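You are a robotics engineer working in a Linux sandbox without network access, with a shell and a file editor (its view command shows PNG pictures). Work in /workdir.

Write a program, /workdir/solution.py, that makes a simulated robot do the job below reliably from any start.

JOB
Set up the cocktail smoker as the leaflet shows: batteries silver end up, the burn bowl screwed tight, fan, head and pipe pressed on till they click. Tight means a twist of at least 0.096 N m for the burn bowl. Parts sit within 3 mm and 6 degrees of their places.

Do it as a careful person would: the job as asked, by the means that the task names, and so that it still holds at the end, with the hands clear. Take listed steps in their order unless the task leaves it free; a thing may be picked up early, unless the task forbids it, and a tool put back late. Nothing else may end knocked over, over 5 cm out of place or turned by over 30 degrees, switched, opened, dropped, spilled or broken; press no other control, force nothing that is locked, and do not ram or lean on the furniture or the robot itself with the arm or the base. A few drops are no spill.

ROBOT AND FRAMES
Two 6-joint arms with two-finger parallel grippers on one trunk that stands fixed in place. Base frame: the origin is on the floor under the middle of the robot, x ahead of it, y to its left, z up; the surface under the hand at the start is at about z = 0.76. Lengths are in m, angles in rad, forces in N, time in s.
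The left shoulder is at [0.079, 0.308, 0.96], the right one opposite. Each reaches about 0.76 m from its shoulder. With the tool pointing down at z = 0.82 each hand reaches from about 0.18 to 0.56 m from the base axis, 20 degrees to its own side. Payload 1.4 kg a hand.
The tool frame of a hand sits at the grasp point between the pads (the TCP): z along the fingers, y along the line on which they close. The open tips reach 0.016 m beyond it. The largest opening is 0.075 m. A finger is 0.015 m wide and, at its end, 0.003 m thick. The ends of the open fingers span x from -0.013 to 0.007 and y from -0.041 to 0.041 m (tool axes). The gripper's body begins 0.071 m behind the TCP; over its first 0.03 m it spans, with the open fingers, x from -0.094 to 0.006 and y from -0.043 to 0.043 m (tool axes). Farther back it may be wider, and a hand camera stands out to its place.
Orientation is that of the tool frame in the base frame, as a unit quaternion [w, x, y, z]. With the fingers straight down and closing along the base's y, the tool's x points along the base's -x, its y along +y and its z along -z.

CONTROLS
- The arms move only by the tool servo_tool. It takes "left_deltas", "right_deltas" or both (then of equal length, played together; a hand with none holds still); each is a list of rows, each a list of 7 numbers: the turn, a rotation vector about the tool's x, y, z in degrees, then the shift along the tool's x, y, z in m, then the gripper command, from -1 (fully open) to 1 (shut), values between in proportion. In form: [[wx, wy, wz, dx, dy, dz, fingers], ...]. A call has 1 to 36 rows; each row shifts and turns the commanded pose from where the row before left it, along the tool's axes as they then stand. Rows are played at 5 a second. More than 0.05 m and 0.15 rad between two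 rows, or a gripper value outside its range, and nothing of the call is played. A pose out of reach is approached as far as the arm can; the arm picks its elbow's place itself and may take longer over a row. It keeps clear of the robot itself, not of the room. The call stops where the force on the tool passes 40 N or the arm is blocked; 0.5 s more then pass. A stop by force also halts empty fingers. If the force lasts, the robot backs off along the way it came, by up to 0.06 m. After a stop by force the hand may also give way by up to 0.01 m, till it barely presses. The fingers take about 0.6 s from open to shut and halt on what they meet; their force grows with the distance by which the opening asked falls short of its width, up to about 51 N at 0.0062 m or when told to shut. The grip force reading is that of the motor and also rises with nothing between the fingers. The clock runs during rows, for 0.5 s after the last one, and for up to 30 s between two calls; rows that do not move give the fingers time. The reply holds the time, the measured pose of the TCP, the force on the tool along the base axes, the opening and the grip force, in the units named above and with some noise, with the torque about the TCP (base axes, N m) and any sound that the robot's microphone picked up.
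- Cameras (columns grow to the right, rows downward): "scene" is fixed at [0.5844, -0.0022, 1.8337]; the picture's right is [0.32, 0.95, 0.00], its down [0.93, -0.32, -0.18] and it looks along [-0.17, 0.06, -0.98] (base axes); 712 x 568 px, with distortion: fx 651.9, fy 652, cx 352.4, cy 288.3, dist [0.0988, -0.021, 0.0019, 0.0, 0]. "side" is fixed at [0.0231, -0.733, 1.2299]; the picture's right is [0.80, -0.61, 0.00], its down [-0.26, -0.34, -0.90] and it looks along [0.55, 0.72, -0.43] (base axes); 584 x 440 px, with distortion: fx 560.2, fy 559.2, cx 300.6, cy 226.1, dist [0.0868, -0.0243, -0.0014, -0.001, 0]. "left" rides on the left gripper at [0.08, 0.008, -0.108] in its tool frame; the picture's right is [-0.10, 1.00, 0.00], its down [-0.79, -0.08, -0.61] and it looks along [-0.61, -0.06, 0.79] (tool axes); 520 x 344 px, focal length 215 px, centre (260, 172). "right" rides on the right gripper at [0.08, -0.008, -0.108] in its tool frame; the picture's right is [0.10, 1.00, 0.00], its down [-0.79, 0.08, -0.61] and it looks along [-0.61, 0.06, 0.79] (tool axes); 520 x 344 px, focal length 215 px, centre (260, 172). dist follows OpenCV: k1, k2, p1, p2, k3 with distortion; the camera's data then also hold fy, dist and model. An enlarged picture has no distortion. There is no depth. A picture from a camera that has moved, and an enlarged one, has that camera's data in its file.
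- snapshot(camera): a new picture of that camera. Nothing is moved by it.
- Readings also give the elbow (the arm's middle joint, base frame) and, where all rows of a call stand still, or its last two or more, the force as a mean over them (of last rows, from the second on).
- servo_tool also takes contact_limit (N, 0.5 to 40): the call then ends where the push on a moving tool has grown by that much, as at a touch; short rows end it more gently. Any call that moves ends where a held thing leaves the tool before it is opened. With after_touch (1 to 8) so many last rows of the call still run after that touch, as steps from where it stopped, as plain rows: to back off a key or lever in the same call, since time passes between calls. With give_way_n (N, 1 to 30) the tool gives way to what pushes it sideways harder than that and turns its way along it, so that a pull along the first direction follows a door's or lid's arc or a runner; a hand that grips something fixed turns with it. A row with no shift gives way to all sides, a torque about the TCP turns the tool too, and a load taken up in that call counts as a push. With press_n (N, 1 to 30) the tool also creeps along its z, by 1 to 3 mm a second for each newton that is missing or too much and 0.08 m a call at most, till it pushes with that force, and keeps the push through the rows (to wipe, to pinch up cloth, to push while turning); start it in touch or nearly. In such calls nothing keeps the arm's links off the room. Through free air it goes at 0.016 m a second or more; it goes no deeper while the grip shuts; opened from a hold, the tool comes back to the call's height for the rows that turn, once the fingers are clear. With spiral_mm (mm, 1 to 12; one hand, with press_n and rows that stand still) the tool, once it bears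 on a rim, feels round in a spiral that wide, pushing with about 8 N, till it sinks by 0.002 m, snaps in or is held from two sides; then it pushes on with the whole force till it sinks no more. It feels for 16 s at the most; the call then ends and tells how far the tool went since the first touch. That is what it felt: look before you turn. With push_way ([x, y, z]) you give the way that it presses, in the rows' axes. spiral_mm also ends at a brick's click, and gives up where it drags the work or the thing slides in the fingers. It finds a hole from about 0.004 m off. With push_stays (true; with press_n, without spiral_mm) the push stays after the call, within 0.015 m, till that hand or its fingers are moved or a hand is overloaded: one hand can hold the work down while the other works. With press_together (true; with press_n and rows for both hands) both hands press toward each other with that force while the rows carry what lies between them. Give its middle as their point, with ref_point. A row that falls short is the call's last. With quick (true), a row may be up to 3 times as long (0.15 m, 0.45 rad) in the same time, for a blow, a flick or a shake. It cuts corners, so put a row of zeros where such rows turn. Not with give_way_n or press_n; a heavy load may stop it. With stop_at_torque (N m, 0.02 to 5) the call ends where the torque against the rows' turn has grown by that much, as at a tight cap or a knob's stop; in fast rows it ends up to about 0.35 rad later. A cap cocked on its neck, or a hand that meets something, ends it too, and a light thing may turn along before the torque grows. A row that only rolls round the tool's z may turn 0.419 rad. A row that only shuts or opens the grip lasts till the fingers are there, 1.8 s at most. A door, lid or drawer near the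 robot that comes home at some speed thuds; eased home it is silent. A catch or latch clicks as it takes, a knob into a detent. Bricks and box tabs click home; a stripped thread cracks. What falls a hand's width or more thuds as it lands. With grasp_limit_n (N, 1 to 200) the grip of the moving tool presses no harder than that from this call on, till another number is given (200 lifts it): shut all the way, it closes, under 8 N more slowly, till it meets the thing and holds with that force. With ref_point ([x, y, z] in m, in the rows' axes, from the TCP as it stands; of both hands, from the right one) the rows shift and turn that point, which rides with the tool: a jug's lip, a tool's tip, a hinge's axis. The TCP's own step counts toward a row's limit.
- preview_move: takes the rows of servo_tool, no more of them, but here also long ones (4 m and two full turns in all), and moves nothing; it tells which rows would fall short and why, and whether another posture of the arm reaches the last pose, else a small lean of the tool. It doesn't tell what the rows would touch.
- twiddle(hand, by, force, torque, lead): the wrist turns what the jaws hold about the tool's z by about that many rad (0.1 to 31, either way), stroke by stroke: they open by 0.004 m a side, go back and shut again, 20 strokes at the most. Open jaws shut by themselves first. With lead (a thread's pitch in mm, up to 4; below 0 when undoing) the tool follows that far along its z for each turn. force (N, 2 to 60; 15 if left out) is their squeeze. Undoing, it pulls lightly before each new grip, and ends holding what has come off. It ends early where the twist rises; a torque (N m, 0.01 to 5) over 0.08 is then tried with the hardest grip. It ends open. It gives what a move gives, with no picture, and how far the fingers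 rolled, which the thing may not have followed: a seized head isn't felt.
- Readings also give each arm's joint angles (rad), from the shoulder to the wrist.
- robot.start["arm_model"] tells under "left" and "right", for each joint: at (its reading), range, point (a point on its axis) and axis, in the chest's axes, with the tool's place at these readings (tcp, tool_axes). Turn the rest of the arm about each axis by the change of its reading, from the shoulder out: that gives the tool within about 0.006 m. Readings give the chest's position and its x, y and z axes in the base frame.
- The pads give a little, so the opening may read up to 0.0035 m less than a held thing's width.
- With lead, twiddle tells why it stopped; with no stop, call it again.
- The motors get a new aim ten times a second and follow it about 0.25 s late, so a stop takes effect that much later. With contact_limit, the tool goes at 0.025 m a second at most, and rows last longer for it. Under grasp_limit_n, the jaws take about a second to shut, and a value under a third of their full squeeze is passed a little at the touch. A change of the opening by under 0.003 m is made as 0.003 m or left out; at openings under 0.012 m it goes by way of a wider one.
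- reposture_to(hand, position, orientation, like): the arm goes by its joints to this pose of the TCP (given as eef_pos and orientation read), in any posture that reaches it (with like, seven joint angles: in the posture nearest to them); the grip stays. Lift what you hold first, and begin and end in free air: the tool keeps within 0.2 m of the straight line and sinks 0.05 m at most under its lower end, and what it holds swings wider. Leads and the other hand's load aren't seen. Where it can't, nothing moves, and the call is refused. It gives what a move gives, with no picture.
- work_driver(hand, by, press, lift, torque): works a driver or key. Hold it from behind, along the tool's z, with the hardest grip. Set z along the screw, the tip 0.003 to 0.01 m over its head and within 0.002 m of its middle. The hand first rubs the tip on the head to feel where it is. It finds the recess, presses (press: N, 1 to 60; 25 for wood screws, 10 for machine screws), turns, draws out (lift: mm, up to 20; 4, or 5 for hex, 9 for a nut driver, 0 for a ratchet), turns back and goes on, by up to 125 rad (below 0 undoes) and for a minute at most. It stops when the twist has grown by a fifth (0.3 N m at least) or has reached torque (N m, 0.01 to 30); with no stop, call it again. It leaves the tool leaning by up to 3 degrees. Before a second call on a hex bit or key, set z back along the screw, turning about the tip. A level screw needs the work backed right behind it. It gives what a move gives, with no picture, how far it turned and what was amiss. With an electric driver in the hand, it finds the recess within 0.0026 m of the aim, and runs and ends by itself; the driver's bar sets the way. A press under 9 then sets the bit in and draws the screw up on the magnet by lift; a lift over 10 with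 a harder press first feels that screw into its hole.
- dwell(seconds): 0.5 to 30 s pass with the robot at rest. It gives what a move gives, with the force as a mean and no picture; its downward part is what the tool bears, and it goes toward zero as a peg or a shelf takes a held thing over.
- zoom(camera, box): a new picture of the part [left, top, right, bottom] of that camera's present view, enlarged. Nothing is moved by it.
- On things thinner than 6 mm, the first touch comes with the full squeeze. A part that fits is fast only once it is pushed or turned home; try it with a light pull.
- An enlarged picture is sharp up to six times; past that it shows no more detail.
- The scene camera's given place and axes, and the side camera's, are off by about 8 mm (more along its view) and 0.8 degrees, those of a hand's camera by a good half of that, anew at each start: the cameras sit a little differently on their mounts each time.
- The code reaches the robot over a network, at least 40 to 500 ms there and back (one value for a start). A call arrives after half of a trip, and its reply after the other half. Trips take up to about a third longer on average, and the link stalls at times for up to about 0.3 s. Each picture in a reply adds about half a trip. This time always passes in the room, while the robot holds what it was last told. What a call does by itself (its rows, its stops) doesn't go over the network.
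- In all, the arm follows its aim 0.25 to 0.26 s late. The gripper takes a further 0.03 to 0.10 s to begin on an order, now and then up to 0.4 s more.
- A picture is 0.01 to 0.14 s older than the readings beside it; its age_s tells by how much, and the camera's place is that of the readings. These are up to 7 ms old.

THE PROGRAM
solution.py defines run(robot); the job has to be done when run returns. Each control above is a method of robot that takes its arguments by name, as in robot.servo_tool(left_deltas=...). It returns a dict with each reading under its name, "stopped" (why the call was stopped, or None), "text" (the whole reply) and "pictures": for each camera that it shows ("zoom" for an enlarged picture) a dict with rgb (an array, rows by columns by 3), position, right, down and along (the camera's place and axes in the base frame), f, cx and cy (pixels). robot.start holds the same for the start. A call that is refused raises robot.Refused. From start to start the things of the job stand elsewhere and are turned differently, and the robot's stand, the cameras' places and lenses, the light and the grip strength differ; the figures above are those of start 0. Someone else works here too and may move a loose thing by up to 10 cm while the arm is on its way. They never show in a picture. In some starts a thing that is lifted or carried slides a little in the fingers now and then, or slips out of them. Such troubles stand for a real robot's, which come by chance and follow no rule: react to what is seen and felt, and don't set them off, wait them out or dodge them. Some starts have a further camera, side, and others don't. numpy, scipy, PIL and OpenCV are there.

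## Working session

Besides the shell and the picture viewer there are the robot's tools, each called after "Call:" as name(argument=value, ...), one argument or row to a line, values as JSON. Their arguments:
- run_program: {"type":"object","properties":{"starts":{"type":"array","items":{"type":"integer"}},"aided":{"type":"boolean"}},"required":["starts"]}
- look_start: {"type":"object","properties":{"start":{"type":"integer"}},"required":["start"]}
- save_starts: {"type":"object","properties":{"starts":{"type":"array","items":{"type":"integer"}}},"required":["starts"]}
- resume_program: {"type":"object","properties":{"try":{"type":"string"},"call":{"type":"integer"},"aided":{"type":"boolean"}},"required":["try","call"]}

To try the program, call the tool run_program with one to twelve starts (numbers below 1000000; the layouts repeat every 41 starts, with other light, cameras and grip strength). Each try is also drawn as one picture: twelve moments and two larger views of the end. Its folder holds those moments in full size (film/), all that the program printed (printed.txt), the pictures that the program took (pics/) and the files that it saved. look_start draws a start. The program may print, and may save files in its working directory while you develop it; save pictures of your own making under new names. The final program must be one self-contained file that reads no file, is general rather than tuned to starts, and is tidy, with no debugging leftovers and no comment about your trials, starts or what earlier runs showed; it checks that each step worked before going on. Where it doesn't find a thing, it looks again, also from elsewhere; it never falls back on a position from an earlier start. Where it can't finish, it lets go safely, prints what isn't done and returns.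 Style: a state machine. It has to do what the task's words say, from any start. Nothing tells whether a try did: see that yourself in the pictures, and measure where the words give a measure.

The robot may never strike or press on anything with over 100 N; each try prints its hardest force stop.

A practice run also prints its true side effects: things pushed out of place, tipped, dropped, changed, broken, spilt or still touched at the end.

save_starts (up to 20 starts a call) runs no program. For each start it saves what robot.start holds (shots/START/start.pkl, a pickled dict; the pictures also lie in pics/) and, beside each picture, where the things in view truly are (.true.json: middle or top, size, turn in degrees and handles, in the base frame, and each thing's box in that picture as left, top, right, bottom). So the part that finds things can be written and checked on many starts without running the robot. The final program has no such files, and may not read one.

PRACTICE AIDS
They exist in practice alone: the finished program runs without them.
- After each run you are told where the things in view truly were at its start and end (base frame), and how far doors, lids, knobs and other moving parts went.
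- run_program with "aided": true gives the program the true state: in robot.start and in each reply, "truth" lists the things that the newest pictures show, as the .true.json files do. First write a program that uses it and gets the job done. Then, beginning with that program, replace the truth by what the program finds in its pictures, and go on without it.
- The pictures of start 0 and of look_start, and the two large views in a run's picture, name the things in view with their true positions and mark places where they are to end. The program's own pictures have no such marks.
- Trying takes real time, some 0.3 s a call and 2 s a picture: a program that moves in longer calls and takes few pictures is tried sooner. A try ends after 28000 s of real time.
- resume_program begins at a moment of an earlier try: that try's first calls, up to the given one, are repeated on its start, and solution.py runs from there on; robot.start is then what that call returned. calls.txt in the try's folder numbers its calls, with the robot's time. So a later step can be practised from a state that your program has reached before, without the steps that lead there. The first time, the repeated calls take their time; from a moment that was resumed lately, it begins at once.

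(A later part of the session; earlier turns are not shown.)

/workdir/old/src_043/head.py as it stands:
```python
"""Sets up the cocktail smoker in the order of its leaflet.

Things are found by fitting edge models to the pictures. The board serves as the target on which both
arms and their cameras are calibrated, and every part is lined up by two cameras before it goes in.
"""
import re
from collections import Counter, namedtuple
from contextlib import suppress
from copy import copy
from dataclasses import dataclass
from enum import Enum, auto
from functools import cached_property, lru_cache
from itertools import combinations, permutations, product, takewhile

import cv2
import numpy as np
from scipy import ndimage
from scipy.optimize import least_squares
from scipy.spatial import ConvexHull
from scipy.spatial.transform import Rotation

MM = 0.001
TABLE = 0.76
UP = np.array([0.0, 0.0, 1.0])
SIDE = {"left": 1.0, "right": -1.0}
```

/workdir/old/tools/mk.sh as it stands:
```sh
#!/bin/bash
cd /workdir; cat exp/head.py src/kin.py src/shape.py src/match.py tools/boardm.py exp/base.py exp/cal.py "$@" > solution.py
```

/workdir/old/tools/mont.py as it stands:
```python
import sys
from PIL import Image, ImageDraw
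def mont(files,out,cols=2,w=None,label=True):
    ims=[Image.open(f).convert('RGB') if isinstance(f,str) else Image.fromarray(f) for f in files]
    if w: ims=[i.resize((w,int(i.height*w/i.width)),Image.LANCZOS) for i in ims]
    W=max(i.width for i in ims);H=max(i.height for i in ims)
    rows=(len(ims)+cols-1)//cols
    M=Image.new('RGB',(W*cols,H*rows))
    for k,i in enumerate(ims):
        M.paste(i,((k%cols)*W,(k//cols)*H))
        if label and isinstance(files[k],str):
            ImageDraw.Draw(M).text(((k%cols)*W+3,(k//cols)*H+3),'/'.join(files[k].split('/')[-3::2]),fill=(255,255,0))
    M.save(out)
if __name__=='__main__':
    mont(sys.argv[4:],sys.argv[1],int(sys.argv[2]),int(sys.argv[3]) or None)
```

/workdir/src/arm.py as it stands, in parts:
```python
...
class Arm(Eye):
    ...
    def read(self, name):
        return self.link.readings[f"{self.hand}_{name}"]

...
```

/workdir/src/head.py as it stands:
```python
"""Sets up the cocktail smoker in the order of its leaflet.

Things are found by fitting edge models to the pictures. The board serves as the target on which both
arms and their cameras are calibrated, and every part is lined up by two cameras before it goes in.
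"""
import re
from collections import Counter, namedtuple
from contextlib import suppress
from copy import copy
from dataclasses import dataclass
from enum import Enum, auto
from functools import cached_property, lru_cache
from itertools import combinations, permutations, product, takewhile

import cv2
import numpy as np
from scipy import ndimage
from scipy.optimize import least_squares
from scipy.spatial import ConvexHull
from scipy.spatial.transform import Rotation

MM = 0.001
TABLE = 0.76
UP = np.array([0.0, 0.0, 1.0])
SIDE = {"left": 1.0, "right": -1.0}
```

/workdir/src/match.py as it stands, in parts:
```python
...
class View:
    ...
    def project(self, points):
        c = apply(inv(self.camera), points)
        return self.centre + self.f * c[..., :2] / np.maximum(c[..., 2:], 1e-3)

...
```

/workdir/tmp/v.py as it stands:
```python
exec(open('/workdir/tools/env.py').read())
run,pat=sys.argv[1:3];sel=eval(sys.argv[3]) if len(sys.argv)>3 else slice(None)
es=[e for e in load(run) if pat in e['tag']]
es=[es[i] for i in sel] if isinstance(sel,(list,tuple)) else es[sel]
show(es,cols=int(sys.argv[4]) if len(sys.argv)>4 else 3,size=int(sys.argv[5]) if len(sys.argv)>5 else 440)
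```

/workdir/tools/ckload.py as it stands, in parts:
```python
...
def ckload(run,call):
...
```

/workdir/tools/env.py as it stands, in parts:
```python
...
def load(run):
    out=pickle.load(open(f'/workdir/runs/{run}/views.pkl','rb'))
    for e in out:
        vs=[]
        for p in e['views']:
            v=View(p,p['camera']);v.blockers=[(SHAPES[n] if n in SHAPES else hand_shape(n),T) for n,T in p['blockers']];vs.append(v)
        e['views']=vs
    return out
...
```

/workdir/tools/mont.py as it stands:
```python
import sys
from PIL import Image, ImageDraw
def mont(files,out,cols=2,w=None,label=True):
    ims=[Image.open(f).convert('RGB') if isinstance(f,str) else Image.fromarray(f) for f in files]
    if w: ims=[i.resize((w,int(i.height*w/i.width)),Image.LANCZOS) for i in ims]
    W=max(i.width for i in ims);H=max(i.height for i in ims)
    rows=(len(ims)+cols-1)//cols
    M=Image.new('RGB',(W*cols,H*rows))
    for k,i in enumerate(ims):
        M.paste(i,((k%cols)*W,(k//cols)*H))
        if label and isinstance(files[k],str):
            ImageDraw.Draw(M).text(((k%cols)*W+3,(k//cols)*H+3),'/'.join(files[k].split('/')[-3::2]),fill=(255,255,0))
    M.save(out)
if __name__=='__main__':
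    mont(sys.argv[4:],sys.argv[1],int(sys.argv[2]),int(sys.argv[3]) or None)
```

```bash
cd /workdir; python tools/sum.py 045_start61 045_start62 045_start63 045_start64 | cut -c1-700; grep -h DROP runs/045_start6*/log.txt
```

```text
# 045_start61
  'first battery' t0 FIND@0 calibrate FIND@64 a@83 (right 4.7 (-0 30) (36 30))  0.82 0.89 g c DROP LOST@97 FIND@98 a@119 (right 6.1 (-20 30) (36 30))  0.44 0.44 LOST@122 FIND@122 a@142 (right 7.5 (0 25) (26 25))  0.71 g unsettled unsettled a@156 (right 33.0 (-40 35) (36 35))  0.00 0.64 g unsettled unsettled a@171 (right 5.3 (20 35) (36 35))  0.64 g unsettled unsettled a@185 (right 27.8 (-20 30) (36 30))  0.55 g unsettled unsettled a@199 (right 34.5 (0 50) (36 50))  0.39 0.36 LOST@202 FIND@202 a@212   LOST@212 GIVE_UP@212
  'second battery' t373 a@212 (right 4.8 (-0 25) (16 25))  0.85 0.89 g c DROP LOST@225 FIND@226 a@237   LOST@237 FIND@237 a@256   LOST@256 FIND@256 a@276 (right 15.0 (92 25) (-34 50)) (relay ([ 7.41 -0.   51.26]) (-53 77)) 0.58 0.58 0.45 g LOST@286 GIVE_UP@287
  'fan' t498 a@287 (right 3.7 (15 20) (16 20))  0.91 0.81 g c DROP !['heard: thud'] LOST@300 FIND@301 a@322 (right 24.0 (76 30) (56 30))  0.19 0.24 LOST@325 FIND@325 a@345 (right 27.5 (80 30) (56 30))  0.23 0.25 LOST@348 FIND@348 a@408   LOST@408 GIVE_UP@408
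  'head' t686 a@408 (right 4.5 (14 30) (26 30))  0.87 0.87 0.87 g c DROP LOST@423 FIND@424 GIVE_UP@515
  'glass' t842 a@515 (left 2.7 (-0 25) (-24 25))  0.90 0.89 g c DROP LOST@529 FIND@530 a@551 (left 11.5 (-44 0) (36 40)) (relay ([ 0.    6.67 58.43]) (25 30)) 0.91 0.92 0.93 g hand_over 0.93 0.89 c align x3 0.63/2(-0.9 -0.5 14.2) i r check 0.69/2(0.3 -0.5 -0.3)
  'ice' t1025 a@612 (left 3.1 (-10 25) (-25 25))  0.92 0.91 g c align x2 0.84/2(-0.1 0.1 7.5) i r check 0.72/2(1.7 -0.6 -38.9)
  'dome' t1090 a@653 (left 4.2 (0 45) (-24 45))  0.19 LOST@655 FIND@655 a@676 (left 3.3 (0 35) (-24 35))  0.77 0.75 g c DROP !['heard: thud, thud, thud'] LOST@689 FIND@690 FIND@781 GIVE_UP@872
   t1287 FINISH@872 B:
# 045_start62
  'first battery' t0 FIND@0 calibrate FIND@64 a@83 (right 5.8 (16 40) (44 40))  0.79 0.85 g c DROP LOST@97 FIND@98 a@109   LOST@109 FIND@109 a@118   LOST@118 FIND@118 a@157 (right 8.1 (-60 40) (44 40))  0.82 0.76 g c align x3 0.76/2(-0.5 0.5 40.1) i p r check 0.77/2(0.1 -0.1 -0.4)
  'second battery' t324 a@210 (right 5.6 (16 35) (34 35))  0.21 LOST@212 FIND@212 a@273 (right 5.6 (-3 35) (34 35))  0.22 0.40 LOST@276 FIND@276 a@287   LOST@287 FIND@287 FIND@376 a@437 (right 5.9 (36 35) (34 35))  0.24 0.39 LOST@440 GIVE_UP@440
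  'fan' t899 a@440 (right 4.8 (38 35) (24 35))  0.87 0.79 g c DROP !['heard: thud'] LOST@453 FIND@454 a@505 (right 16.2 (110 5) (-56 40)) (relay ([-5.78 -3.34 18.43]) (-82 56)) 0.85 0.76 g hand_over 0.92 0.86 c align x4 0.59/2(0.3 0.2 16.4) i p !['heard: snap'] r check 0.69/2(-0.4 0.1 -0.9)
  'head' t1193 a@577 (right 5.6 (32 40) (14 40))  0.76 0.77 0.80 g c DROP LOST@592 FIND@593 GIVE_UP@684
  'glass' t1356 a@684 (left 2.3 (-20 20) (-16 20))  0.89 0.89 g c DROP LOST@697 FIND@698 a@709 (left 2.3 (-0 20) (-16 20))  0.89 0.88 g c align x2 0.73/2(0.6 0.1 12.8) i r check 0.71/2(-0.4 0.8 0.0)
  'ice' t1489 a@752 (left 2.6 (10 20) (-16 20))  0.91 0.93 g c align x2 0.66/2(-0.1 -0.8 7.7) i r check 0.64/2(-6.7 1.0 -39.3)
  'dome' t1551 a@792 (left 4.0 (10 40) (-16 40))  0.86 0.86 g c DROP !['heard: thud'] !['heard: thud, thud'] LOST@805 FIND@806 GIVE_UP@897
   t1664 FINISH@897 B:
# 045_start63
  'first battery' t0 FIND@0 calibrate FIND@64 a@83 (right 4.3 (-4 25) (34 25))  0.87 0.85 g c DROP !['heard: thud'] LOST@98 FIND@99 a@120 (right 14.7 (82 15) (-36 50)) (relay ([-0.   -7.41 51.26]) (-45 26)) 0.81 0.81 0.80 g hand_over 0.72 0.76 c align MOVED[2.0 -0.2 0.8|0.4 -3.7 -5.4] x2 0.78/2(0.3 -0.3 41.6) i p r check 0.76/2(0.0 0.3 -0.3)
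  'second battery' t310 a@179 (right 4.7 (-4 25) (15 25))  0.85 0.85 g c DROP LOST@193 FIND@194 a@215 (right 12.4 (-4 20) (-35 50)) (relay ([ 0.    7.41 51.26]) (-53 56)) 0.89 0.89 0.90 g hand_over 0.78 0.81 c align unsettled x2 0.73/2(-0.2 -0.8 49.8) i 0.77/2(-1.8 -3.4 36.3) align x3 0.76/2(-0.5 0.2 39.3) i p r check 0.69/2(-0.3 0.5 -0.2)
  'fan' t516 a@306 (right 3.3 (-3 20) (55 20))  0.86 0.80 g c DROP !['heard: thud'] LOST@320 FIND@321 a@362 (right 17.1 (-90 5) (-35 55)) (relay ([ 7.7 -0.  16.5]) (-69 66)) 0.79 0.81 g hand_over 0.67 0.60 c align MOVED[-0.4 0.4 -0.1|-1.9 -2.5 -5.1] x3 0.63/2(0.3 -0.5 15.9) i p !stopped in row 6 (left hand): the arm was blocked; the comma r check 0.59/2(-0.2 0.2 -1.2)
  'head' t772 a@436 (right 4.0 (10 25) (15 25))  0.84 0.84 0.92 g c DROP LOST@451 FIND@452 GIVE_UP@543
  'glass' t925 a@543 (left 3.6 (0 35) (-25 35))  0.91 0.88 g unsettled unsettled a@560 (left 3.6 (-20 35) (-25 35))  0.89 0.86 g c DROP LOST@573 FIND@574 a@635 (left 3.6 (-20 35) (-25 35))  0.45 0.53 LOST@638 FIND@638 a@709 (left inf (-48 87) (0 0))  LOST@709 FIND@709 a@770 (left inf (-48 87) (0 0))  LOST@770 GIVE_UP@770
  'dome' t1218 a@770 (left 4.6 (-0 50) (-25 50))  0.14 LOST@772 FIND@772 a@783 (left 5.5 (-0 60) (-25 60))  0.73 0.74 g c DROP LOST@799 FIND@800 a@811 (left 3.8 (0 40) (-25 40))  0.86 0.79 g c align B:left/0.11/0.24 MOVED[1.6 -0.1 -0.0|4.7 8.0 -2.9] unsettled B:left/0.11/0.23 MOVED[3.7 -2.2 0.8|-8.2 0.2 6.6] MOVED[0.8 8.3 1.3|-26.7 6.9 3.8] MOVED[-1.1 17.3 0.6|-41.8 1.7 8.0] unsettled B:left/0.012/0.00 B:left/0.11/0.23 MOVED[-0.9 0.2 0.8|-5.5 3.1 -0.1] MOVED[-0.0 8.3 0.7|-18.8 7.8 -0.2] MOVED[2.3 13.9 -1.3|-20.3 12.8 -2.2] unsettled B:left/0.012/0.00 B:left/0.11/0.21 MOVED[0.6 7.4 -1.0|-15.2 -5.5 -1.4] MOVED[-2.0 0.6 1.0|-8.4 -2.3 -1.1] unsettled B:left/0.012/0.00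 B:left/0.11/0.23 MOVED[-1.0
   t1784 FINISH@1237 B:
# 045_start64
  'first battery' t0 FIND@0 calibrate FIND@64 a@83 (right 4.7 (2 30) (34 30))  0.69 0.80 g c DROP !['heard: thud'] LOST@97 FIND@98 a@129 (right 5.5 (-60 25) (24 25))  0.83 0.74 g c align x3 0.81/2(0.4 -0.8 36.5) i p r check 0.76/2(-0.3 -0.1 -0.3)
  'second battery' t288 a@186 (right 4.8 (2 25) (14 25))  0.31 LOST@188 FIND@188 a@259 (right 4.8 (-17 25) (14 25))  0.31 0.34 LOST@262 FIND@262 a@273 (right 13.7 (68 0) (-36 50)) (relay ([ 0.    7.41 51.26]) (-53 56)) 0.89 0.89 0.88 g hand_over DROP LOST@287 FIND@288 a@308 (right 31.4 (92 0) (-36 50)) (relay ([ 0.    7.41 51.26]) (-53 56)) 0.94 0.94 0.94 g hand_over 0.83 0.76 unsettled hand_over 0.84 0.80 c align MOVED[-1.1 1.9 -0.3|-1.7 -1.8 -8.8] x4 0.77/2(-0.5 0.4 41.4) i p r check 0.73/2(0.7 0.6 -0.2)
  'fan' t697 a@410 (right 3.8 (16 25) (55 25))  0.88 0.83 g c DROP !['heard: thud'] LOST@424 FIND@425 a@436 (right 3.8 (28 25) (55 25))  0.88 0.83 g c align x3 0.68/2(0.1 -0.6 15.8) i p !['heard: snap'] r check 0.72/2(-0.4 0.1 -0.9)
  'head' t848 a@492 (right 4.4 (35 25) (24 25))  0.18 0.12 LOST@495 FIND@495 a@526 (right 4.9 (9 30) (-6 30))  0.85 0.85 0.81 g c DROP LOST@541 FIND@542 a@563 (right 4.5 (34 25) (24 25))  0.91 0.88 g c align x3 0.63/2(-0.3 -1.0 11.8) i 0.64/2(0.2 0.1 4.1) p !['heard: snap'] r check 0.73/2(0.2 0.0 -0.5)
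  'bowl' t1055 a@627 (right 2.4 (-10 25) (24 25))  0.89 0.86 g c DROP !['heard: thud'] LOST@639 FIND@640 a@651 (right 2.4 (10 25) (24 25))  0.87 0.85 g c LOST@662 FIND@663 a@704 (right 42.5 (28 15) -)  0.70 0.71 0.69 g unsettled unsettled a@720 (right 43.5 (26 35) -)  0.71 0.71 0.59 g unsettled unsettled a@736 (right 46.9 (26 35) -)  0.72 0.73 0.60 g unsettled unsettled a@752 (right 50.4 (26 40) -)  0.68 0.69 0.61 g unsettled unsettled a@768 (right 53.0 (26 35) -)  0.70 0.70 0.62 g unsettled unsettled a@784 (right 55.9 (26 35) -)  0.72 0.72 0.61 g unsettled unsettled a@800 (right 59.1 (26 35) -)  0.70 0.69 0.60 g unsettled unsettled a@816 (right 61.9 (26 35) -)  0.70 0.71 0.60 g unsettled un
  'glass' t1582 a@864 (left 3.1 (-0 30) (-26 30))  0.93 0.92 g c LOST@878 FIND@879 a@900 (left 3.1 (-20 30) (-26 30))  0.89 0.89 g c align unsettled x3 0.67/2(-0.2 -0.7 13.2) i r check 0.75/2(-0.4 -0.6 -0.2)
  'ice' t1735 a@956 (left 3.5 (0 30) (-25 30))  0.93 0.91 g c align x3 0.81/2(-0.3 0.1 7.3) i r check 0.71/2(-0.2 1.2 -39.2)
  'dome' t1805 a@1004 (left 3.7 (0 40) (-25 40))  0.85 0.79 g c DROP !['heard: thud'] LOST@1016 FIND@1017 a@1038 (left 3.8 (-0 40) (-25 40))  0.85 0.83 g c align x5 0.65/2(-0.2 -0.6 13.4) i r check 0.69/2(0.6 -1.6 1.1)
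  'pipe' t1961 a@1106 (right 13.6 (-23 41) (-5 60)) (relay ([19.   -4.33 78.  ]) (-60 60)) 0.76 0.73 0.77 g hand_over DROP !['heard: thud'] LOST@1121 FIND@1122 a@1152 (left 12.9 (-24 50) (-5 50)) (relay ([35.   -3.83 78.71]) (75 69)) 0.80 0.81 0.74 g hand_over 0.81 0.63 c align MOVED[-0.4 -1.6 5.9|6.9 -4.5 7.3] MOVED[-18.1 -1.4 4.7|12.8 -33.0 15.6] x2 0.42/2(16.4 -30.1 51.8) c align MOVED[1.1 2.2 -4.1|-11.5 -0.8 9.7] MOVED[-28.2 0.7 5.3|13.3 -48.1 6.8] x2 0.34/2(15.0 -47.4 43.2) PUT_DOWN@1199 a@1206 (left 8.7 (-80 0) (65 48)) (relay ([36.19  0.73 73.51]) (47 60)) 0.68 0.68 0.89 g hand_over 0.66 0.62 c align MOVED[0.4 3.0 1.6|8.7 -1.2 4.8] x2 0.60/2(-0.5 -0.4 24.7) i 0.57/2(-2.6 0.8 23.7) ali
  DROP first battery 0.60 [ 554.7  -102.88  879.26]
  DROP second battery 0.65 [ 544.94 -116.63  879.56]
  DROP fan 0.68 [ 489.53 -119.81  906.56]
  DROP head 0.85 [517.51 -83.38 897.56]
  DROP glass 0.21 [535.72 199.52 809.32]
  DROP dome 0.75 [529.3  115.31 898.25]
  DROP first battery 0.76 [568.81 -23.62 878.76]
  DROP fan 0.66 [497.18 -60.24 875.22]
  DROP head 0.75 [526.42 -49.98 905.65]
  DROP glass 0.29 [400.78 187.79 804.47]
  DROP dome 0.52 [499.67 266.04 899.37]
  DROP first battery 0.61 [ 542.76 -180.54  881.35]
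  DROP second battery 0.29 [ 523.55 -271.66  839.46]
  DROP fan 0.81 [ 523.71 -182.54  879.6 ]
  DROP head 0.64 [ 466.06 -196.24  889.55]
  DROP glass 0.65 [561.82  65.59 818.19]
  DROP dome 0.14 [672.36 305.95 836.63]
  DROP first battery 0.48 [ 562.58 -168.14  879.41]
  DROP second battery 0.23 [ 407.35 -170.33  825.83]
  DROP fan 0.52 [ 436.74 -152.28  875.3 ]
  DROP head 0.11 [ 397.19 -382.63  809.92]
  DROP bowl 0.66 [ 462.42 -200.84  902.18]
  DROP dome 0.33 [584.32 193.25 842.44]
  DROP pipe 0.51 [ 449.56 -238.74  859.77]
```

```bash
cd /workdir && cat > tmp/ov.py <<'E'
exec(open('/workdir/tools/env.py').read())
ims=[]
for r,pts in (('045_start61',[(.62,-.083),(.544,-.169),(.493,-.133),(.388,-.134)]),('045_start62',[(.616,.019),(.358,-.129)]),('045_start63',[(.577,.152),(.381,-.208)]),('045_start64',[(.459,-.175)])):
    es=[e for e in load(r) if e['tag']=='overview scene']
    e=es[-1];v=e['views'][0];B=e['places']['board']
    tb={'045_start61':(.547,-.006),'045_start62':(.53,.079),'045_start63':(.55,-.053),'045_start64':(.548,-.026)}[r]
    for p in pts:
        c=v.project(np.array([*(np.array(p)+B[:2,3]-tb),.77])).astype(int);im=np.uint8(v.rgb[max(c[1]-110,0):c[1]+110,max(c[0]-110,0):c[0]+110]);ims.append(cv2.resize(im,(440,440),interpolation=cv2.INTER_CUBIC))
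mont(ims,'/workdir/tmp/a.png',3)
E
python tmp/ov.py
```

```text
(no output)
```

View /workdir/tmp/a.png

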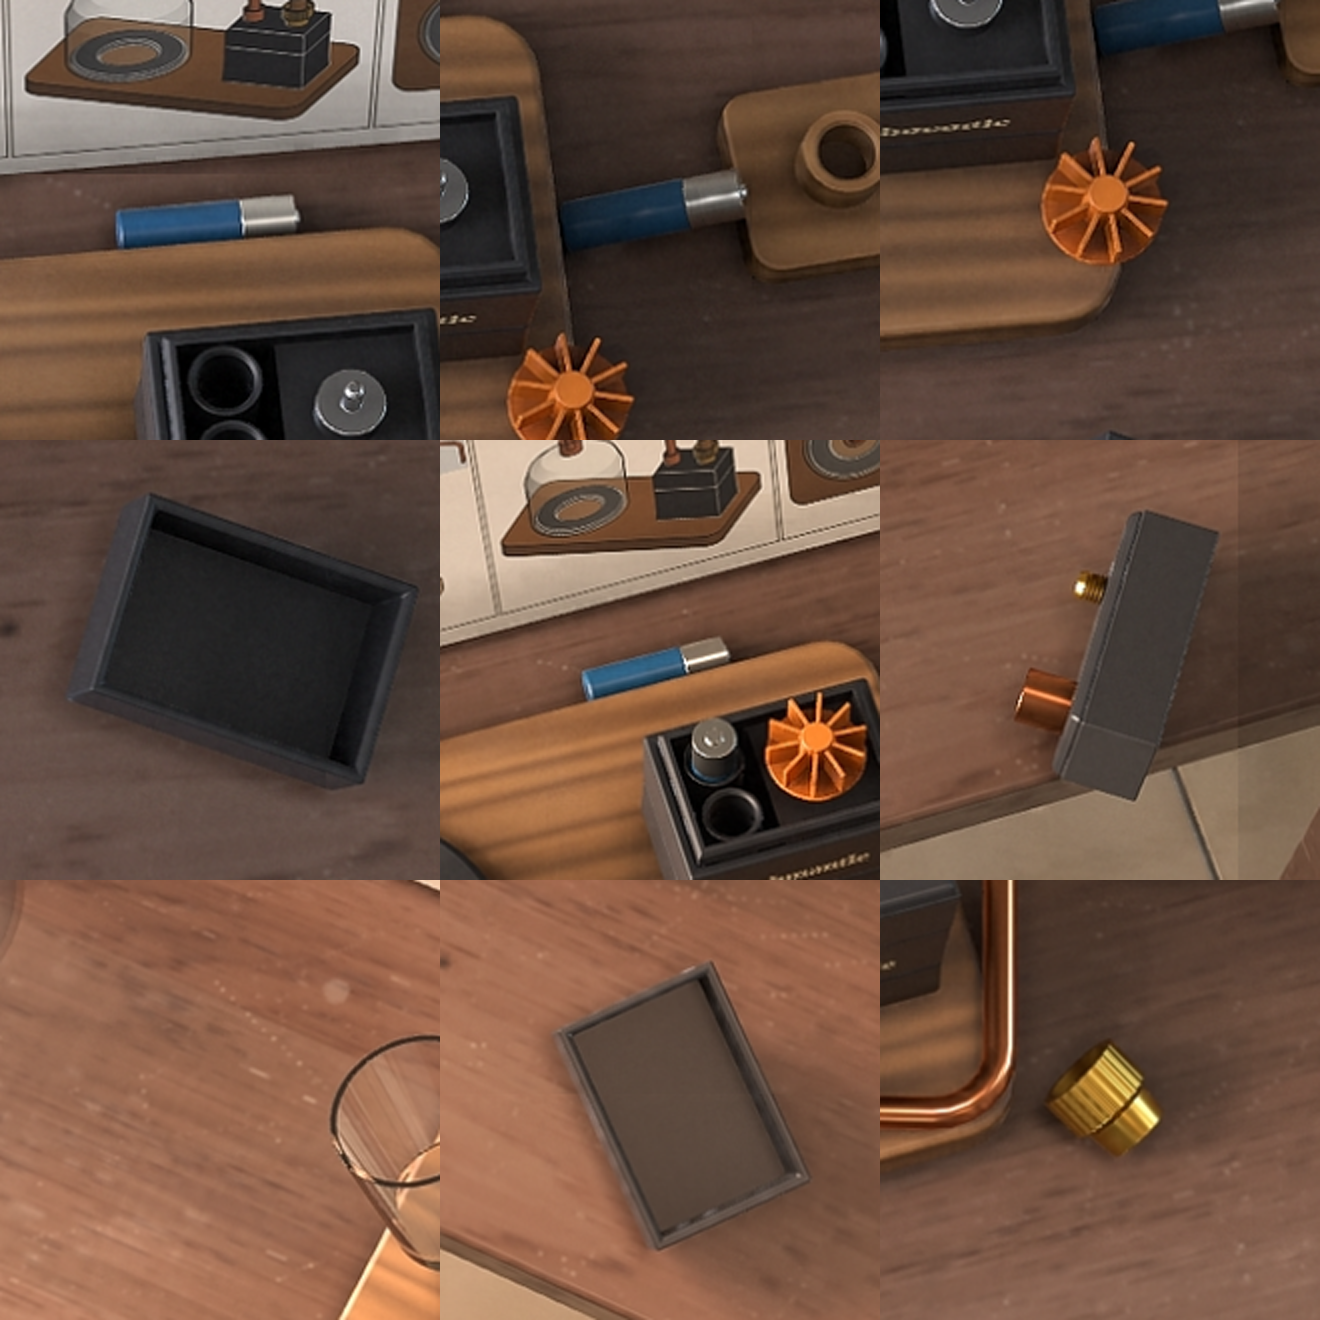

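```bash
cd /workdir && awk '/call 662/,/call 736/' runs/045_start64/log.txt | cut -c1-170 | head -60; awk '$1>=704 && $1<=720' runs/045_start64/trace.txt | cut -c1-200; python tmp/v.py 045_start64 'bowl approach' '[4,5,6,7,8,9]' 3 440
```

```text
== lost ['bowl'] t 1137.3 real 2034 call 662
== find ['bowl'] t 1139.4 real 2036 call 663
  spot (1, 1, 1.5, 0.55) 0.50 105 [542.48 106.14 778.87] 0
  spot (1, 1, 1.5, 0.55) 0.49 65 [ 702.18 -413.79  774.34] 0
  spot (360, 12, 1.5, 0.6) 0.62 115 [ 471.1  -165.13  759.9 ] -65
  spot (360, 12, 1.5, 0.6) 0.72 125 [ 470.38 -165.74  758.86] 27
  spot (1, 1, 1.5, 0.55) 0.54 70 [739.48 481.1  760.88] -0
  spot (1, 1, 1.5, 0.55) 0.54 130 [ 470.78 -170.13  760.01] -0
  spot (360, 12, 1.5, 0.6) 0.60 55 [756.97 498.96 758.67] -129
  spot (360, 12, 1.5, 0.6) 0.65 132 [ 469.   -170.99  757.84] 29
  spot (1, 1, 1.5, 0.55) 0.53 64 [742.13 277.04 759.87] -0
  spot (1, 1, 1.5, 0.55) 0.53 70 [ 702.33 -409.33  775.31] -0
  spot (360, 12, 1.5, 0.6) 0.60 57 [753.52 277.22 758.75] -159
  spot (360, 12, 1.5, 0.6) 0.77 128 [ 464.62 -150.9   758.51] 28
  spot (1, 1, 1.5, 0.55) 0.53 65 [ 567.52 -144.77  778.7 ] 0
  spot (1, 1, 1.5, 0.55) 0.53 131 [471.19 266.99 759.22] -0
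  spot (360, 12, 1.5, 0.6) 0.50 116 [ 477.31 -160.19  759.54] -157
  spot (360, 12, 1.5, 0.6) 0.62 132 [ 469.38 -164.37  758.64] 27
== approach ['bowl'] t 1191.8 real 2168 call 704
  plan ('right', '42.5', '(28 15)', '-') None
  locate bowl 0.70 130 moved [2.1 -0.9 -0.1 deg | 4.3 -15.6 -1.4 mm] 1
  locate bowl 0.71 130 moved [2.0 -0.9 -0.1 deg | 4.3 -15.6 -1.4 mm] 1
  locate bowl 0.69 130 moved [-0.1 0.4 -0.0 deg | 0.7 0.2 0.1 mm] 1
== grasp ['bowl'] t 1216.6 real 2208 call 709
  settle False [ 1.56  0.47 13.49]
  settle False [ 5.04  2.01 14.97]
== approach ['bowl'] t 1246.9 real 2288 call 720
  plan ('right', '43.5', '(26 35)', '-') None
  locate bowl 0.71 130 moved [-0.0 -0.5 -0.0 deg | -3.0 -0.6 2.0 mm] 1
  locate bowl 0.71 130 moved [0.0 -0.4 -0.0 deg | -2.9 -0.6 2.2 mm] 1
  locate bowl 0.59 129 moved [-0.0 -0.2 -0.0 deg | 0.4 0.5 -0.3 mm] 1
== grasp ['bowl'] t 1254.5 real 2301 call 725
  settle False [-2.68  0.14  6.49]
  settle False [-2.81  0.66  6.38]
== approach ['bowl'] t 1283.7 real 2361 call 736
705 approach right 10 part  lag [-10.  12.   2. -17.  -7. -12.] way [-1  1  1 -1 -1 -1] sag [-2. -2. -6.  4.  0. -1.] F [-1.7, -0.1, -0.5] M [-0.02, 0.01, -0.03] w 44.8
708 approach right 6 part  lag [ -2.  15.   9. -11.   1.   2.] way [-1  1  1 -1 -1 -1] sag [-2. -2. -6.  4.  0. -1.] F [-0.4, 0.0, 1.5] M [0.0, 0.04, -0.04] w 44.8
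710 grasp right 7 part  lag [  5.  41.  15. -42.   6.   6.] way [ 1  1  1 -1  1  1] sag [-2. -2. -6.  4.  0. -1.] F [-4.9, -3.0, 8.5] M [0.62, -0.72, 0.1] w 44.8
711 grasp right 11 part  lag [  7.  45.   7. -27.  12.  12.] way [ 1  1  1 -1  1  1] sag [-2. -2. -6.  4.  0. -1.] F [-2.8, -2.1, 7.2] M [0.45, -0.46, 0.15] w 44.8
712 grasp right 11 part  lag [ 10.  54.  11. -35.  18.  16.] way [ 1  1  1 -1  1  1] sag [ 2.  9. -0. -7.  6.  7.] F [-5.4, -3.4, 10.4] M [0.8, -0.89, 0.15] w 44.8
713 grasp right 11 part  lag [ 12.  64.  16. -45.  25.  20.] way [ 1  1  1 -1  1  1] sag [  4.  19.   4. -17.  12.  11.] F [-6.7, -4.3, 12.8] M [0.95, -1.05, 0.18] w 44.8
714 grasp right 11 part  lag [  6.  60.  10. -44.  16.   9.] way [ 1  1  1 -1  1  1] sag [-2. -2. -6.  4.  0. -1.] F [-6.2, -3.2, 10.5] M [0.8, -0.9, 0.15] w 44.8
715 grasp right 5 part  lag [  7.  44.   5. -24.  18.   7.] way [ 1  1  1 -1  1  1] sag [-2. -2. -6.  4.  0. -1.] F [-4.1, -2.6, 6.4] M [0.53, -0.58, 0.12] w 44.8
716 grasp right 11 part  lag [  8.  44.  13. -19.  20.  12.] way [ 1  1  1 -1  1  1] sag [-2. -2. -6.  4.  0. -1.] F [-4.3, -2.6, 7.9] M [0.52, -0.58, 0.1] w 44.8
717 grasp right 11 part  lag [ 12.  56.  16. -20.  31.  11.] way [ 1  1  1 -1  1  1] sag [ 2.  9.  5. -7. 11.  7.] F [-5.3, -2.9, 9.6] M [0.65, -0.68, 0.14] w 44.8
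718 grasp right 11 part  lag [ 15.  65.  24. -32.  38.  13.] way [ 1  1  1 -1  1  1] sag [  7.  19.   9. -15.  22.   6.] F [-6.0, -4.6, 12.5] M [0.84, -0.86, 0.18] w 44.8
719 grasp right 11 part  lag [  7.  60.  17. -37.  19.   7.] way [ 1  1  1 -1  1  1] sag [-2. -2. -6.  4.  0. -1.] F [-5.6, -3.9, 10.4] M [0.74, -0.81, 0.1] w 44.8
720 grasp right 5 part  lag [  3. -13. -12.  11.   5.   2.] way [ 1 -1 -1  1  1  1] sag [-2. -2. -6.  4.  0. -1.] F [0.3, -1.3, -1.3] M [0.07, 0.01, -0.02] w 44.8
```

View /workdir/tmp/a.png

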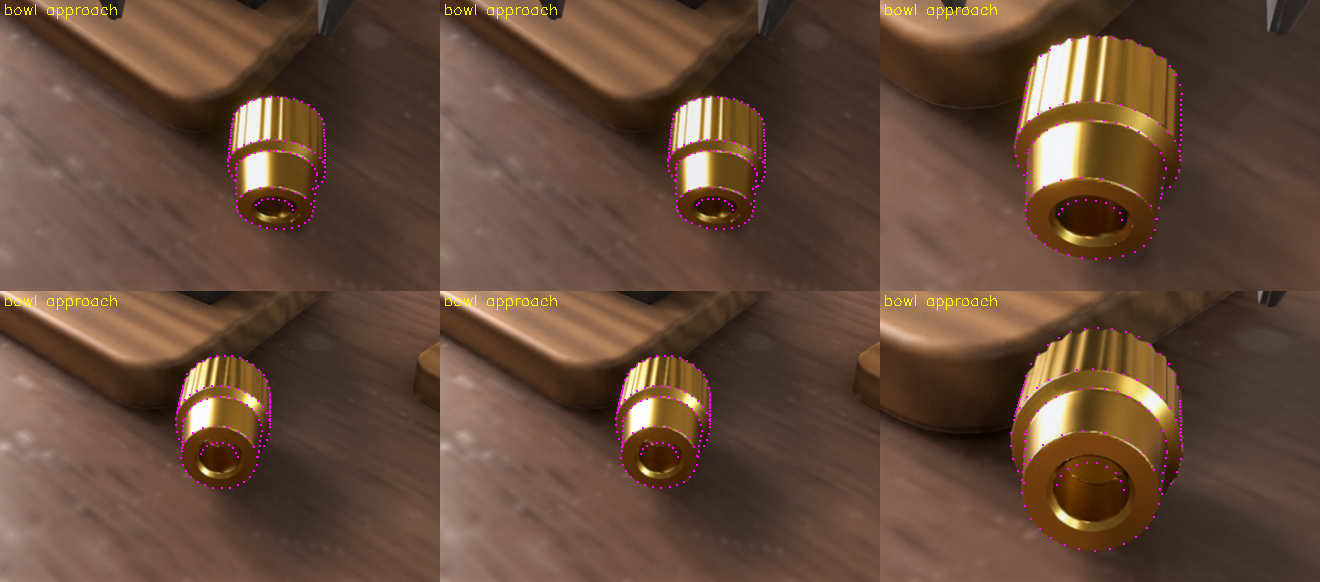

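```bash
cd /workdir && cat tools/ckload.py; awk '$1>=724 && $1<=736 || $1>=772 && $1<=784' runs/045_start64/trace.txt | cut -c1-200; cat > tmp/c1.py <<'E'
exec(open('/workdir/tools/ckload.py').read())
E
ls runs/045_start64/ck_7*
```

```text
exec(open('/workdir/tools/env.py').read())
class Fake:
    class Refused(Exception): pass
def ckload(run,call):
    c=pickle.load(open(f'/workdir/runs/{run}/ck_{call}.pkl','rb'))
    for p in c['start']['pictures'].values(): p['rgb']=np.zeros(p['rgb'],np.uint8)
    r=Fake();r.start=c['start'];j=Job(r);j.link.readings=c['readings']
    def un(x):
        if isinstance(x,tuple) and len(x) and isinstance(x[0],str):
            if x[0]=='@cnt': return Counter({State[k]:v for k,v in x[1].items()})
            if x[0]=='@arm': return j.arms[x[1]]
            if x[0]=='@nt': return globals()[x[1]](*[un(v) for v in x[2]])
        return x
    for h,a in j.arms.items(): a.__dict__.update(c['arms'][h])
    j.places.update(c['places']);j.sight.scene.mount=c['scene']
    j.__dict__.update({k:un(v) for k,v in c['job'].items() if k!='clicked'})
    if 'head' not in j.todo: j.sight.landmark=HEADED_BOARD
    return j
def put(j,arm,q,width=None):
    T=fk(arm.hand,q-arm.offsets);x,y,z,w=Rotation.from_matrix(T[:3,:3]).as_quat()
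    j.link.readings[arm.hand+'_eef_pos']=T[:3,3];j.link.readings[arm.hand+'_orientation']=[w,x,y,z]
    if width is not None: j.link.readings[arm.hand+'_grip_width']=width*MM;arm.opening=width
def fmt(x): return '[%.1f %.1f %.1f | %.1f %.1f %.1f]'%(*np.degrees(x[:3]),*(x[3:]*1e3))
def ht(T): return '-' if T is None else '(%.0f %.0f)'%(np.degrees(np.arctan2(T[1,2],T[0,2])),np.degrees(np.arccos(-T[2,2])))
def segs(hand,q):
    T,p,_=chain(hand,q)
    return dict(upper=(p[1],p[2]),fore=(p[2],p[3]),wrist=(p[3],p[4]),motor=(p[4],apply(T,[-.044,0,-.08])),cam=(apply(T,[.09,0,-.12]),apply(T,[0,0,-.12])),fing=(apply(T,[-.044,0,-.08]),T[:3,3]))
def sdist(a,b):
    A=np.linspace(*a,15);B=np.linspace(*b,15);return np.linalg.norm(A[:,None]-B,axis=2).min()
def near(a,qa,b,qb,n=3):
    A,B=segs(a,qa),segs(b,qb)
    return ' '.join('%d %s-%s'%x for x in sorted((round(sdist(A[i],B[k])*1e3),i,k) for i in A for k in B if not(i==k=='fing'))[:n])
def parkq(a):
    spot=np.array([.2,.44*SIDE[a.hand],1.08]);return ik(a.hand,pose(tool_axes(bearing(a.hand,spot),.55),spot))
724 approach right 5 part  lag [-6. 10. -6.  9. -8. -1.] way [-1  1  1 -1 -1  1] sag [-2. -2. -6.  4.  0. -1.] F [0.0, 0.6, 1.9] M [-0.04, 0.01, 0.0] w 44.8
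726 grasp right 7 part  lag [  1.  38.   1. -32.  -1.  -3.] way [ 1  1  1 -1 -1 -1] sag [-2. -2. -6.  4.  0. -1.] F [-5.2, -2.9, 9.2] M [0.17, 0.09, 0.11] w 44.8
727 grasp right 11 part  lag [  4.  39.  -5. -22.   5.  -4.] way [ 1  1  1 -1 -1 -1] sag [-2. -2. -6.  4.  0. -1.] F [-6.2, -3.5, 11.2] M [0.27, 0.06, 0.19] w 44.8
728 grasp right 11 part  lag [  6.  47.  -5. -40.  14.  -4.] way [ 1  1  1 -1 -1 -1] sag [ -1.   9. -11.  -7.  10.   1.] F [-6.2, -3.5, 12.2] M [0.3, 0.07, 0.19] w 44.8
729 grasp right 11 part  lag [  7.  56.  -7. -48.  23.  -6.] way [ 1  1  1 -1 -1 -1] sag [  1.  19. -12. -17.  19.   1.] F [-8.2, -3.9, 14.7] M [0.33, 0.13, 0.19] w 44.8
730 grasp right 8 part  lag [  5.  57.   2. -49.  21.  -4.] way [ 1  1  1 -1  1 -1] sag [-2. -2. -6.  4.  0. -1.] F [-8.4, -4.1, 16.7] M [0.41, 0.14, 0.21] w 44.8
731 grasp right 4 part  lag [  5.  36. -16. -23.  19.   1.] way [ 1  1 -1 -1  1  1] sag [-2. -2. -6.  4.  0. -1.] F [-4.4, -3.5, 9.0] M [0.19, 0.05, 0.14] w 44.8
732 grasp right 11 part  lag [  5.  37.  -6. -20.  21.   7.] way [ 1  1  1 -1  1  1] sag [-2. -2. -6.  4.  0. -1.] F [-2.9, -2.0, 9.0] M [0.19, 0.05, 0.19] w 44.8
733 grasp right 11 part  lag [  8.  46.  -8. -35.  31.  -2.] way [ 1  1  1 -1  1  1] sag [ -0.   9. -12.  -7.  11.   2.] F [-6.6, -4.8, 11.6] M [0.31, 0.04, 0.24] w 44.8
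734 grasp right 11 part  lag [  8.  55.  -7. -52.  38.  -0.] way [ 1  1  1 -1  1  1] sag [  2.  19. -14. -17.  22.  -6.] F [-8.3, -4.8, 14.5] M [0.32, 0.15, 0.24] w 44.8
735 grasp right 8 part  lag [  5.  57.  -1. -46.  23.  -0.] way [ 1  1  1 -1  1  1] sag [-2. -2. -6.  4.  0. -1.] F [-7.4, -3.7, 13.8] M [0.31, 0.02, 0.2] w 44.8
736 grasp right 6 part  lag [ -3. -10. -21.  16.   5.   4.] way [-1 -1 -1  1  1  1] sag [-2. -2. -6.  4.  0. -1.] F [2.4, 0.6, -1.7] M [-0.03, 0.03, 0.03] w 44.8
772 approach right 5 part  lag [  1.   3.  10. -23.  -5.  -2.] way [-1  1  1 -1 -1 -1] sag [-2. -2. -6.  4.  0. -1.] F [-0.8, 0.0, 1.5] M [-0.04, 0.04, -0.04] w 44.8
774 grasp right 7 part  lag [  7.  32.  23. -63.   8.   5.] way [ 1  1  1 -1  1  1] sag [-2. -2. -6.  4.  0. -1.] F [-5.7, -3.9, 12.4] M [0.28, 0.06, 0.17] w 44.8
775 grasp right 11 part  lag [ 11.  34.  15. -50.  16.   4.] way [ 1  1  1 -1  1  1] sag [-2. -2. -6.  4.  0. -1.] F [-4.3, -2.7, 11.2] M [0.23, 0.11, 0.2] w 44.8
776 grasp right 11 part  lag [ 16.  47.  15. -45.  19.   2.] way [ 1  1  1 -1  1  1] sag [ 6.  9.  5. -7. 10. -0.] F [-5.8, -4.9, 14.6] M [0.39, 0.07, 0.3] w 44.6
777 grasp right 11 part  lag [ 19.  58.  17. -54.  19.   4.] way [ 1  1  1 -1  1  1] sag [ 11.  19.   8. -17.  13.  -2.] F [-7.1, -5.6, 16.9] M [0.41, 0.2, 0.25] w 44.6
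778 grasp right 9 part  lag [  8.  58.  12. -65.   9.   6.] way [ 1  1  1 -1  1  1] sag [-2. -2. -6.  4.  0. -1.] F [-9.4, -4.3, 13.8] M [0.33, 0.09, 0.2] w 44.8
779 grasp right 4 part  lag [  7.  36.   9. -43.   6.   4.] way [ 1  1  1 -1  1  1] sag [-2. -2. -6.  4.  0. -1.] F [-5.7, -3.4, 9.8] M [0.23, 0.09, 0.11] w 44.8
780 grasp right 11 part  lag [  9.  35.  12. -46.  12.   6.] way [ 1  1  1 -1  1  1] sag [-2. -2. -6.  4.  0. -1.] F [-4.5, -3.1, 9.6] M [0.16, 0.11, 0.16] w 44.8
781 grasp right 11 part  lag [ 14.  47.  17. -49.  17.   7.] way [ 1  1  1 -1  1  1] sag [ 3.  9.  4. -7.  6.  1.] F [-5.7, -4.9, 14.4] M [0.3, 0.11, 0.24] w 44.6
782 grasp right 11 part  lag [ 19.  57.  21. -58.  21.   9.] way [ 1  1  1 -1  1  1] sag [  9.  19.  10. -17.  11.   3.] F [-6.5, -5.9, 16.3] M [0.43, 0.2, 0.21] w 44.6
783 grasp right 9 part  lag [  9.  58.  12. -65.  11.   4.] way [ 1  1  1 -1  1  1] sag [-2. -2. -6.  4.  0. -1.] F [-8.7, -4.6, 14.3] M [0.36, 0.1, 0.25] w 44.8
784 grasp right 6 part  lag [  2. -17.  -1.  -8.   3.  -1.] way [ 1 -1 -1  1  1  1] sag [-2. -2. -6.  4.  0. -1.] F [0.3, -0.8, -1.4] M [-0.01, -0.04, 0.0] w 44.8
runs/045_start64/ck_704.pkl
runs/045_start64/ck_720.pkl
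runs/045_start64/ck_736.pkl
runs/045_start64/ck_752.pkl
runs/045_start64/ck_768.pkl
runs/045_start64/ck_784.pkl
```

```bash
cd /workdir && ls src tools exp old && wc -l src/* && cat tools/mk.sh
```

```text
exp:
dev.py
drop.py
drop2.py
e20.py
e21.py
e30.py
e4.py
e5.py
e6.py
e7.py
e8.py
icetest.py
only.py
prev.py
wedge.py

old:
exp
final_044.py
src
src_014
src_021
src_023
src_025
src_028
src_030
src_033
src_034
src_035
src_037
src_038pre
src_039
src_042
src_043
tools

src:
ORDER
arm.py
geom.py
head.py
job.py
kin.py
match.py
plan.py
room.py
shape.py
sight.py
things.py

tools:
ck.sh
ckload.py
ed.py
env.py
mk.sh
mock.py
mont.py
relay.py
replay.py
sag.py
seq.py
sum.py
     1 src/ORDER
   201 src/arm.py
    97 src/geom.py
    25 src/head.py
   635 src/job.py
    65 src/kin.py
   188 src/match.py
   191 src/plan.py
   118 src/room.py
   215 src/shape.py
   278 src/sight.py
   246 src/things.py
  2260 total
#!/bin/bash
cd /workdir; cat $(for f in $(cat src/ORDER); do echo src/$f.py; done) "$@" > solution.py; python -c "exec(open('solution.py').read().replace(\"open('log.txt'\",\"open('/dev/null'\"))"
```

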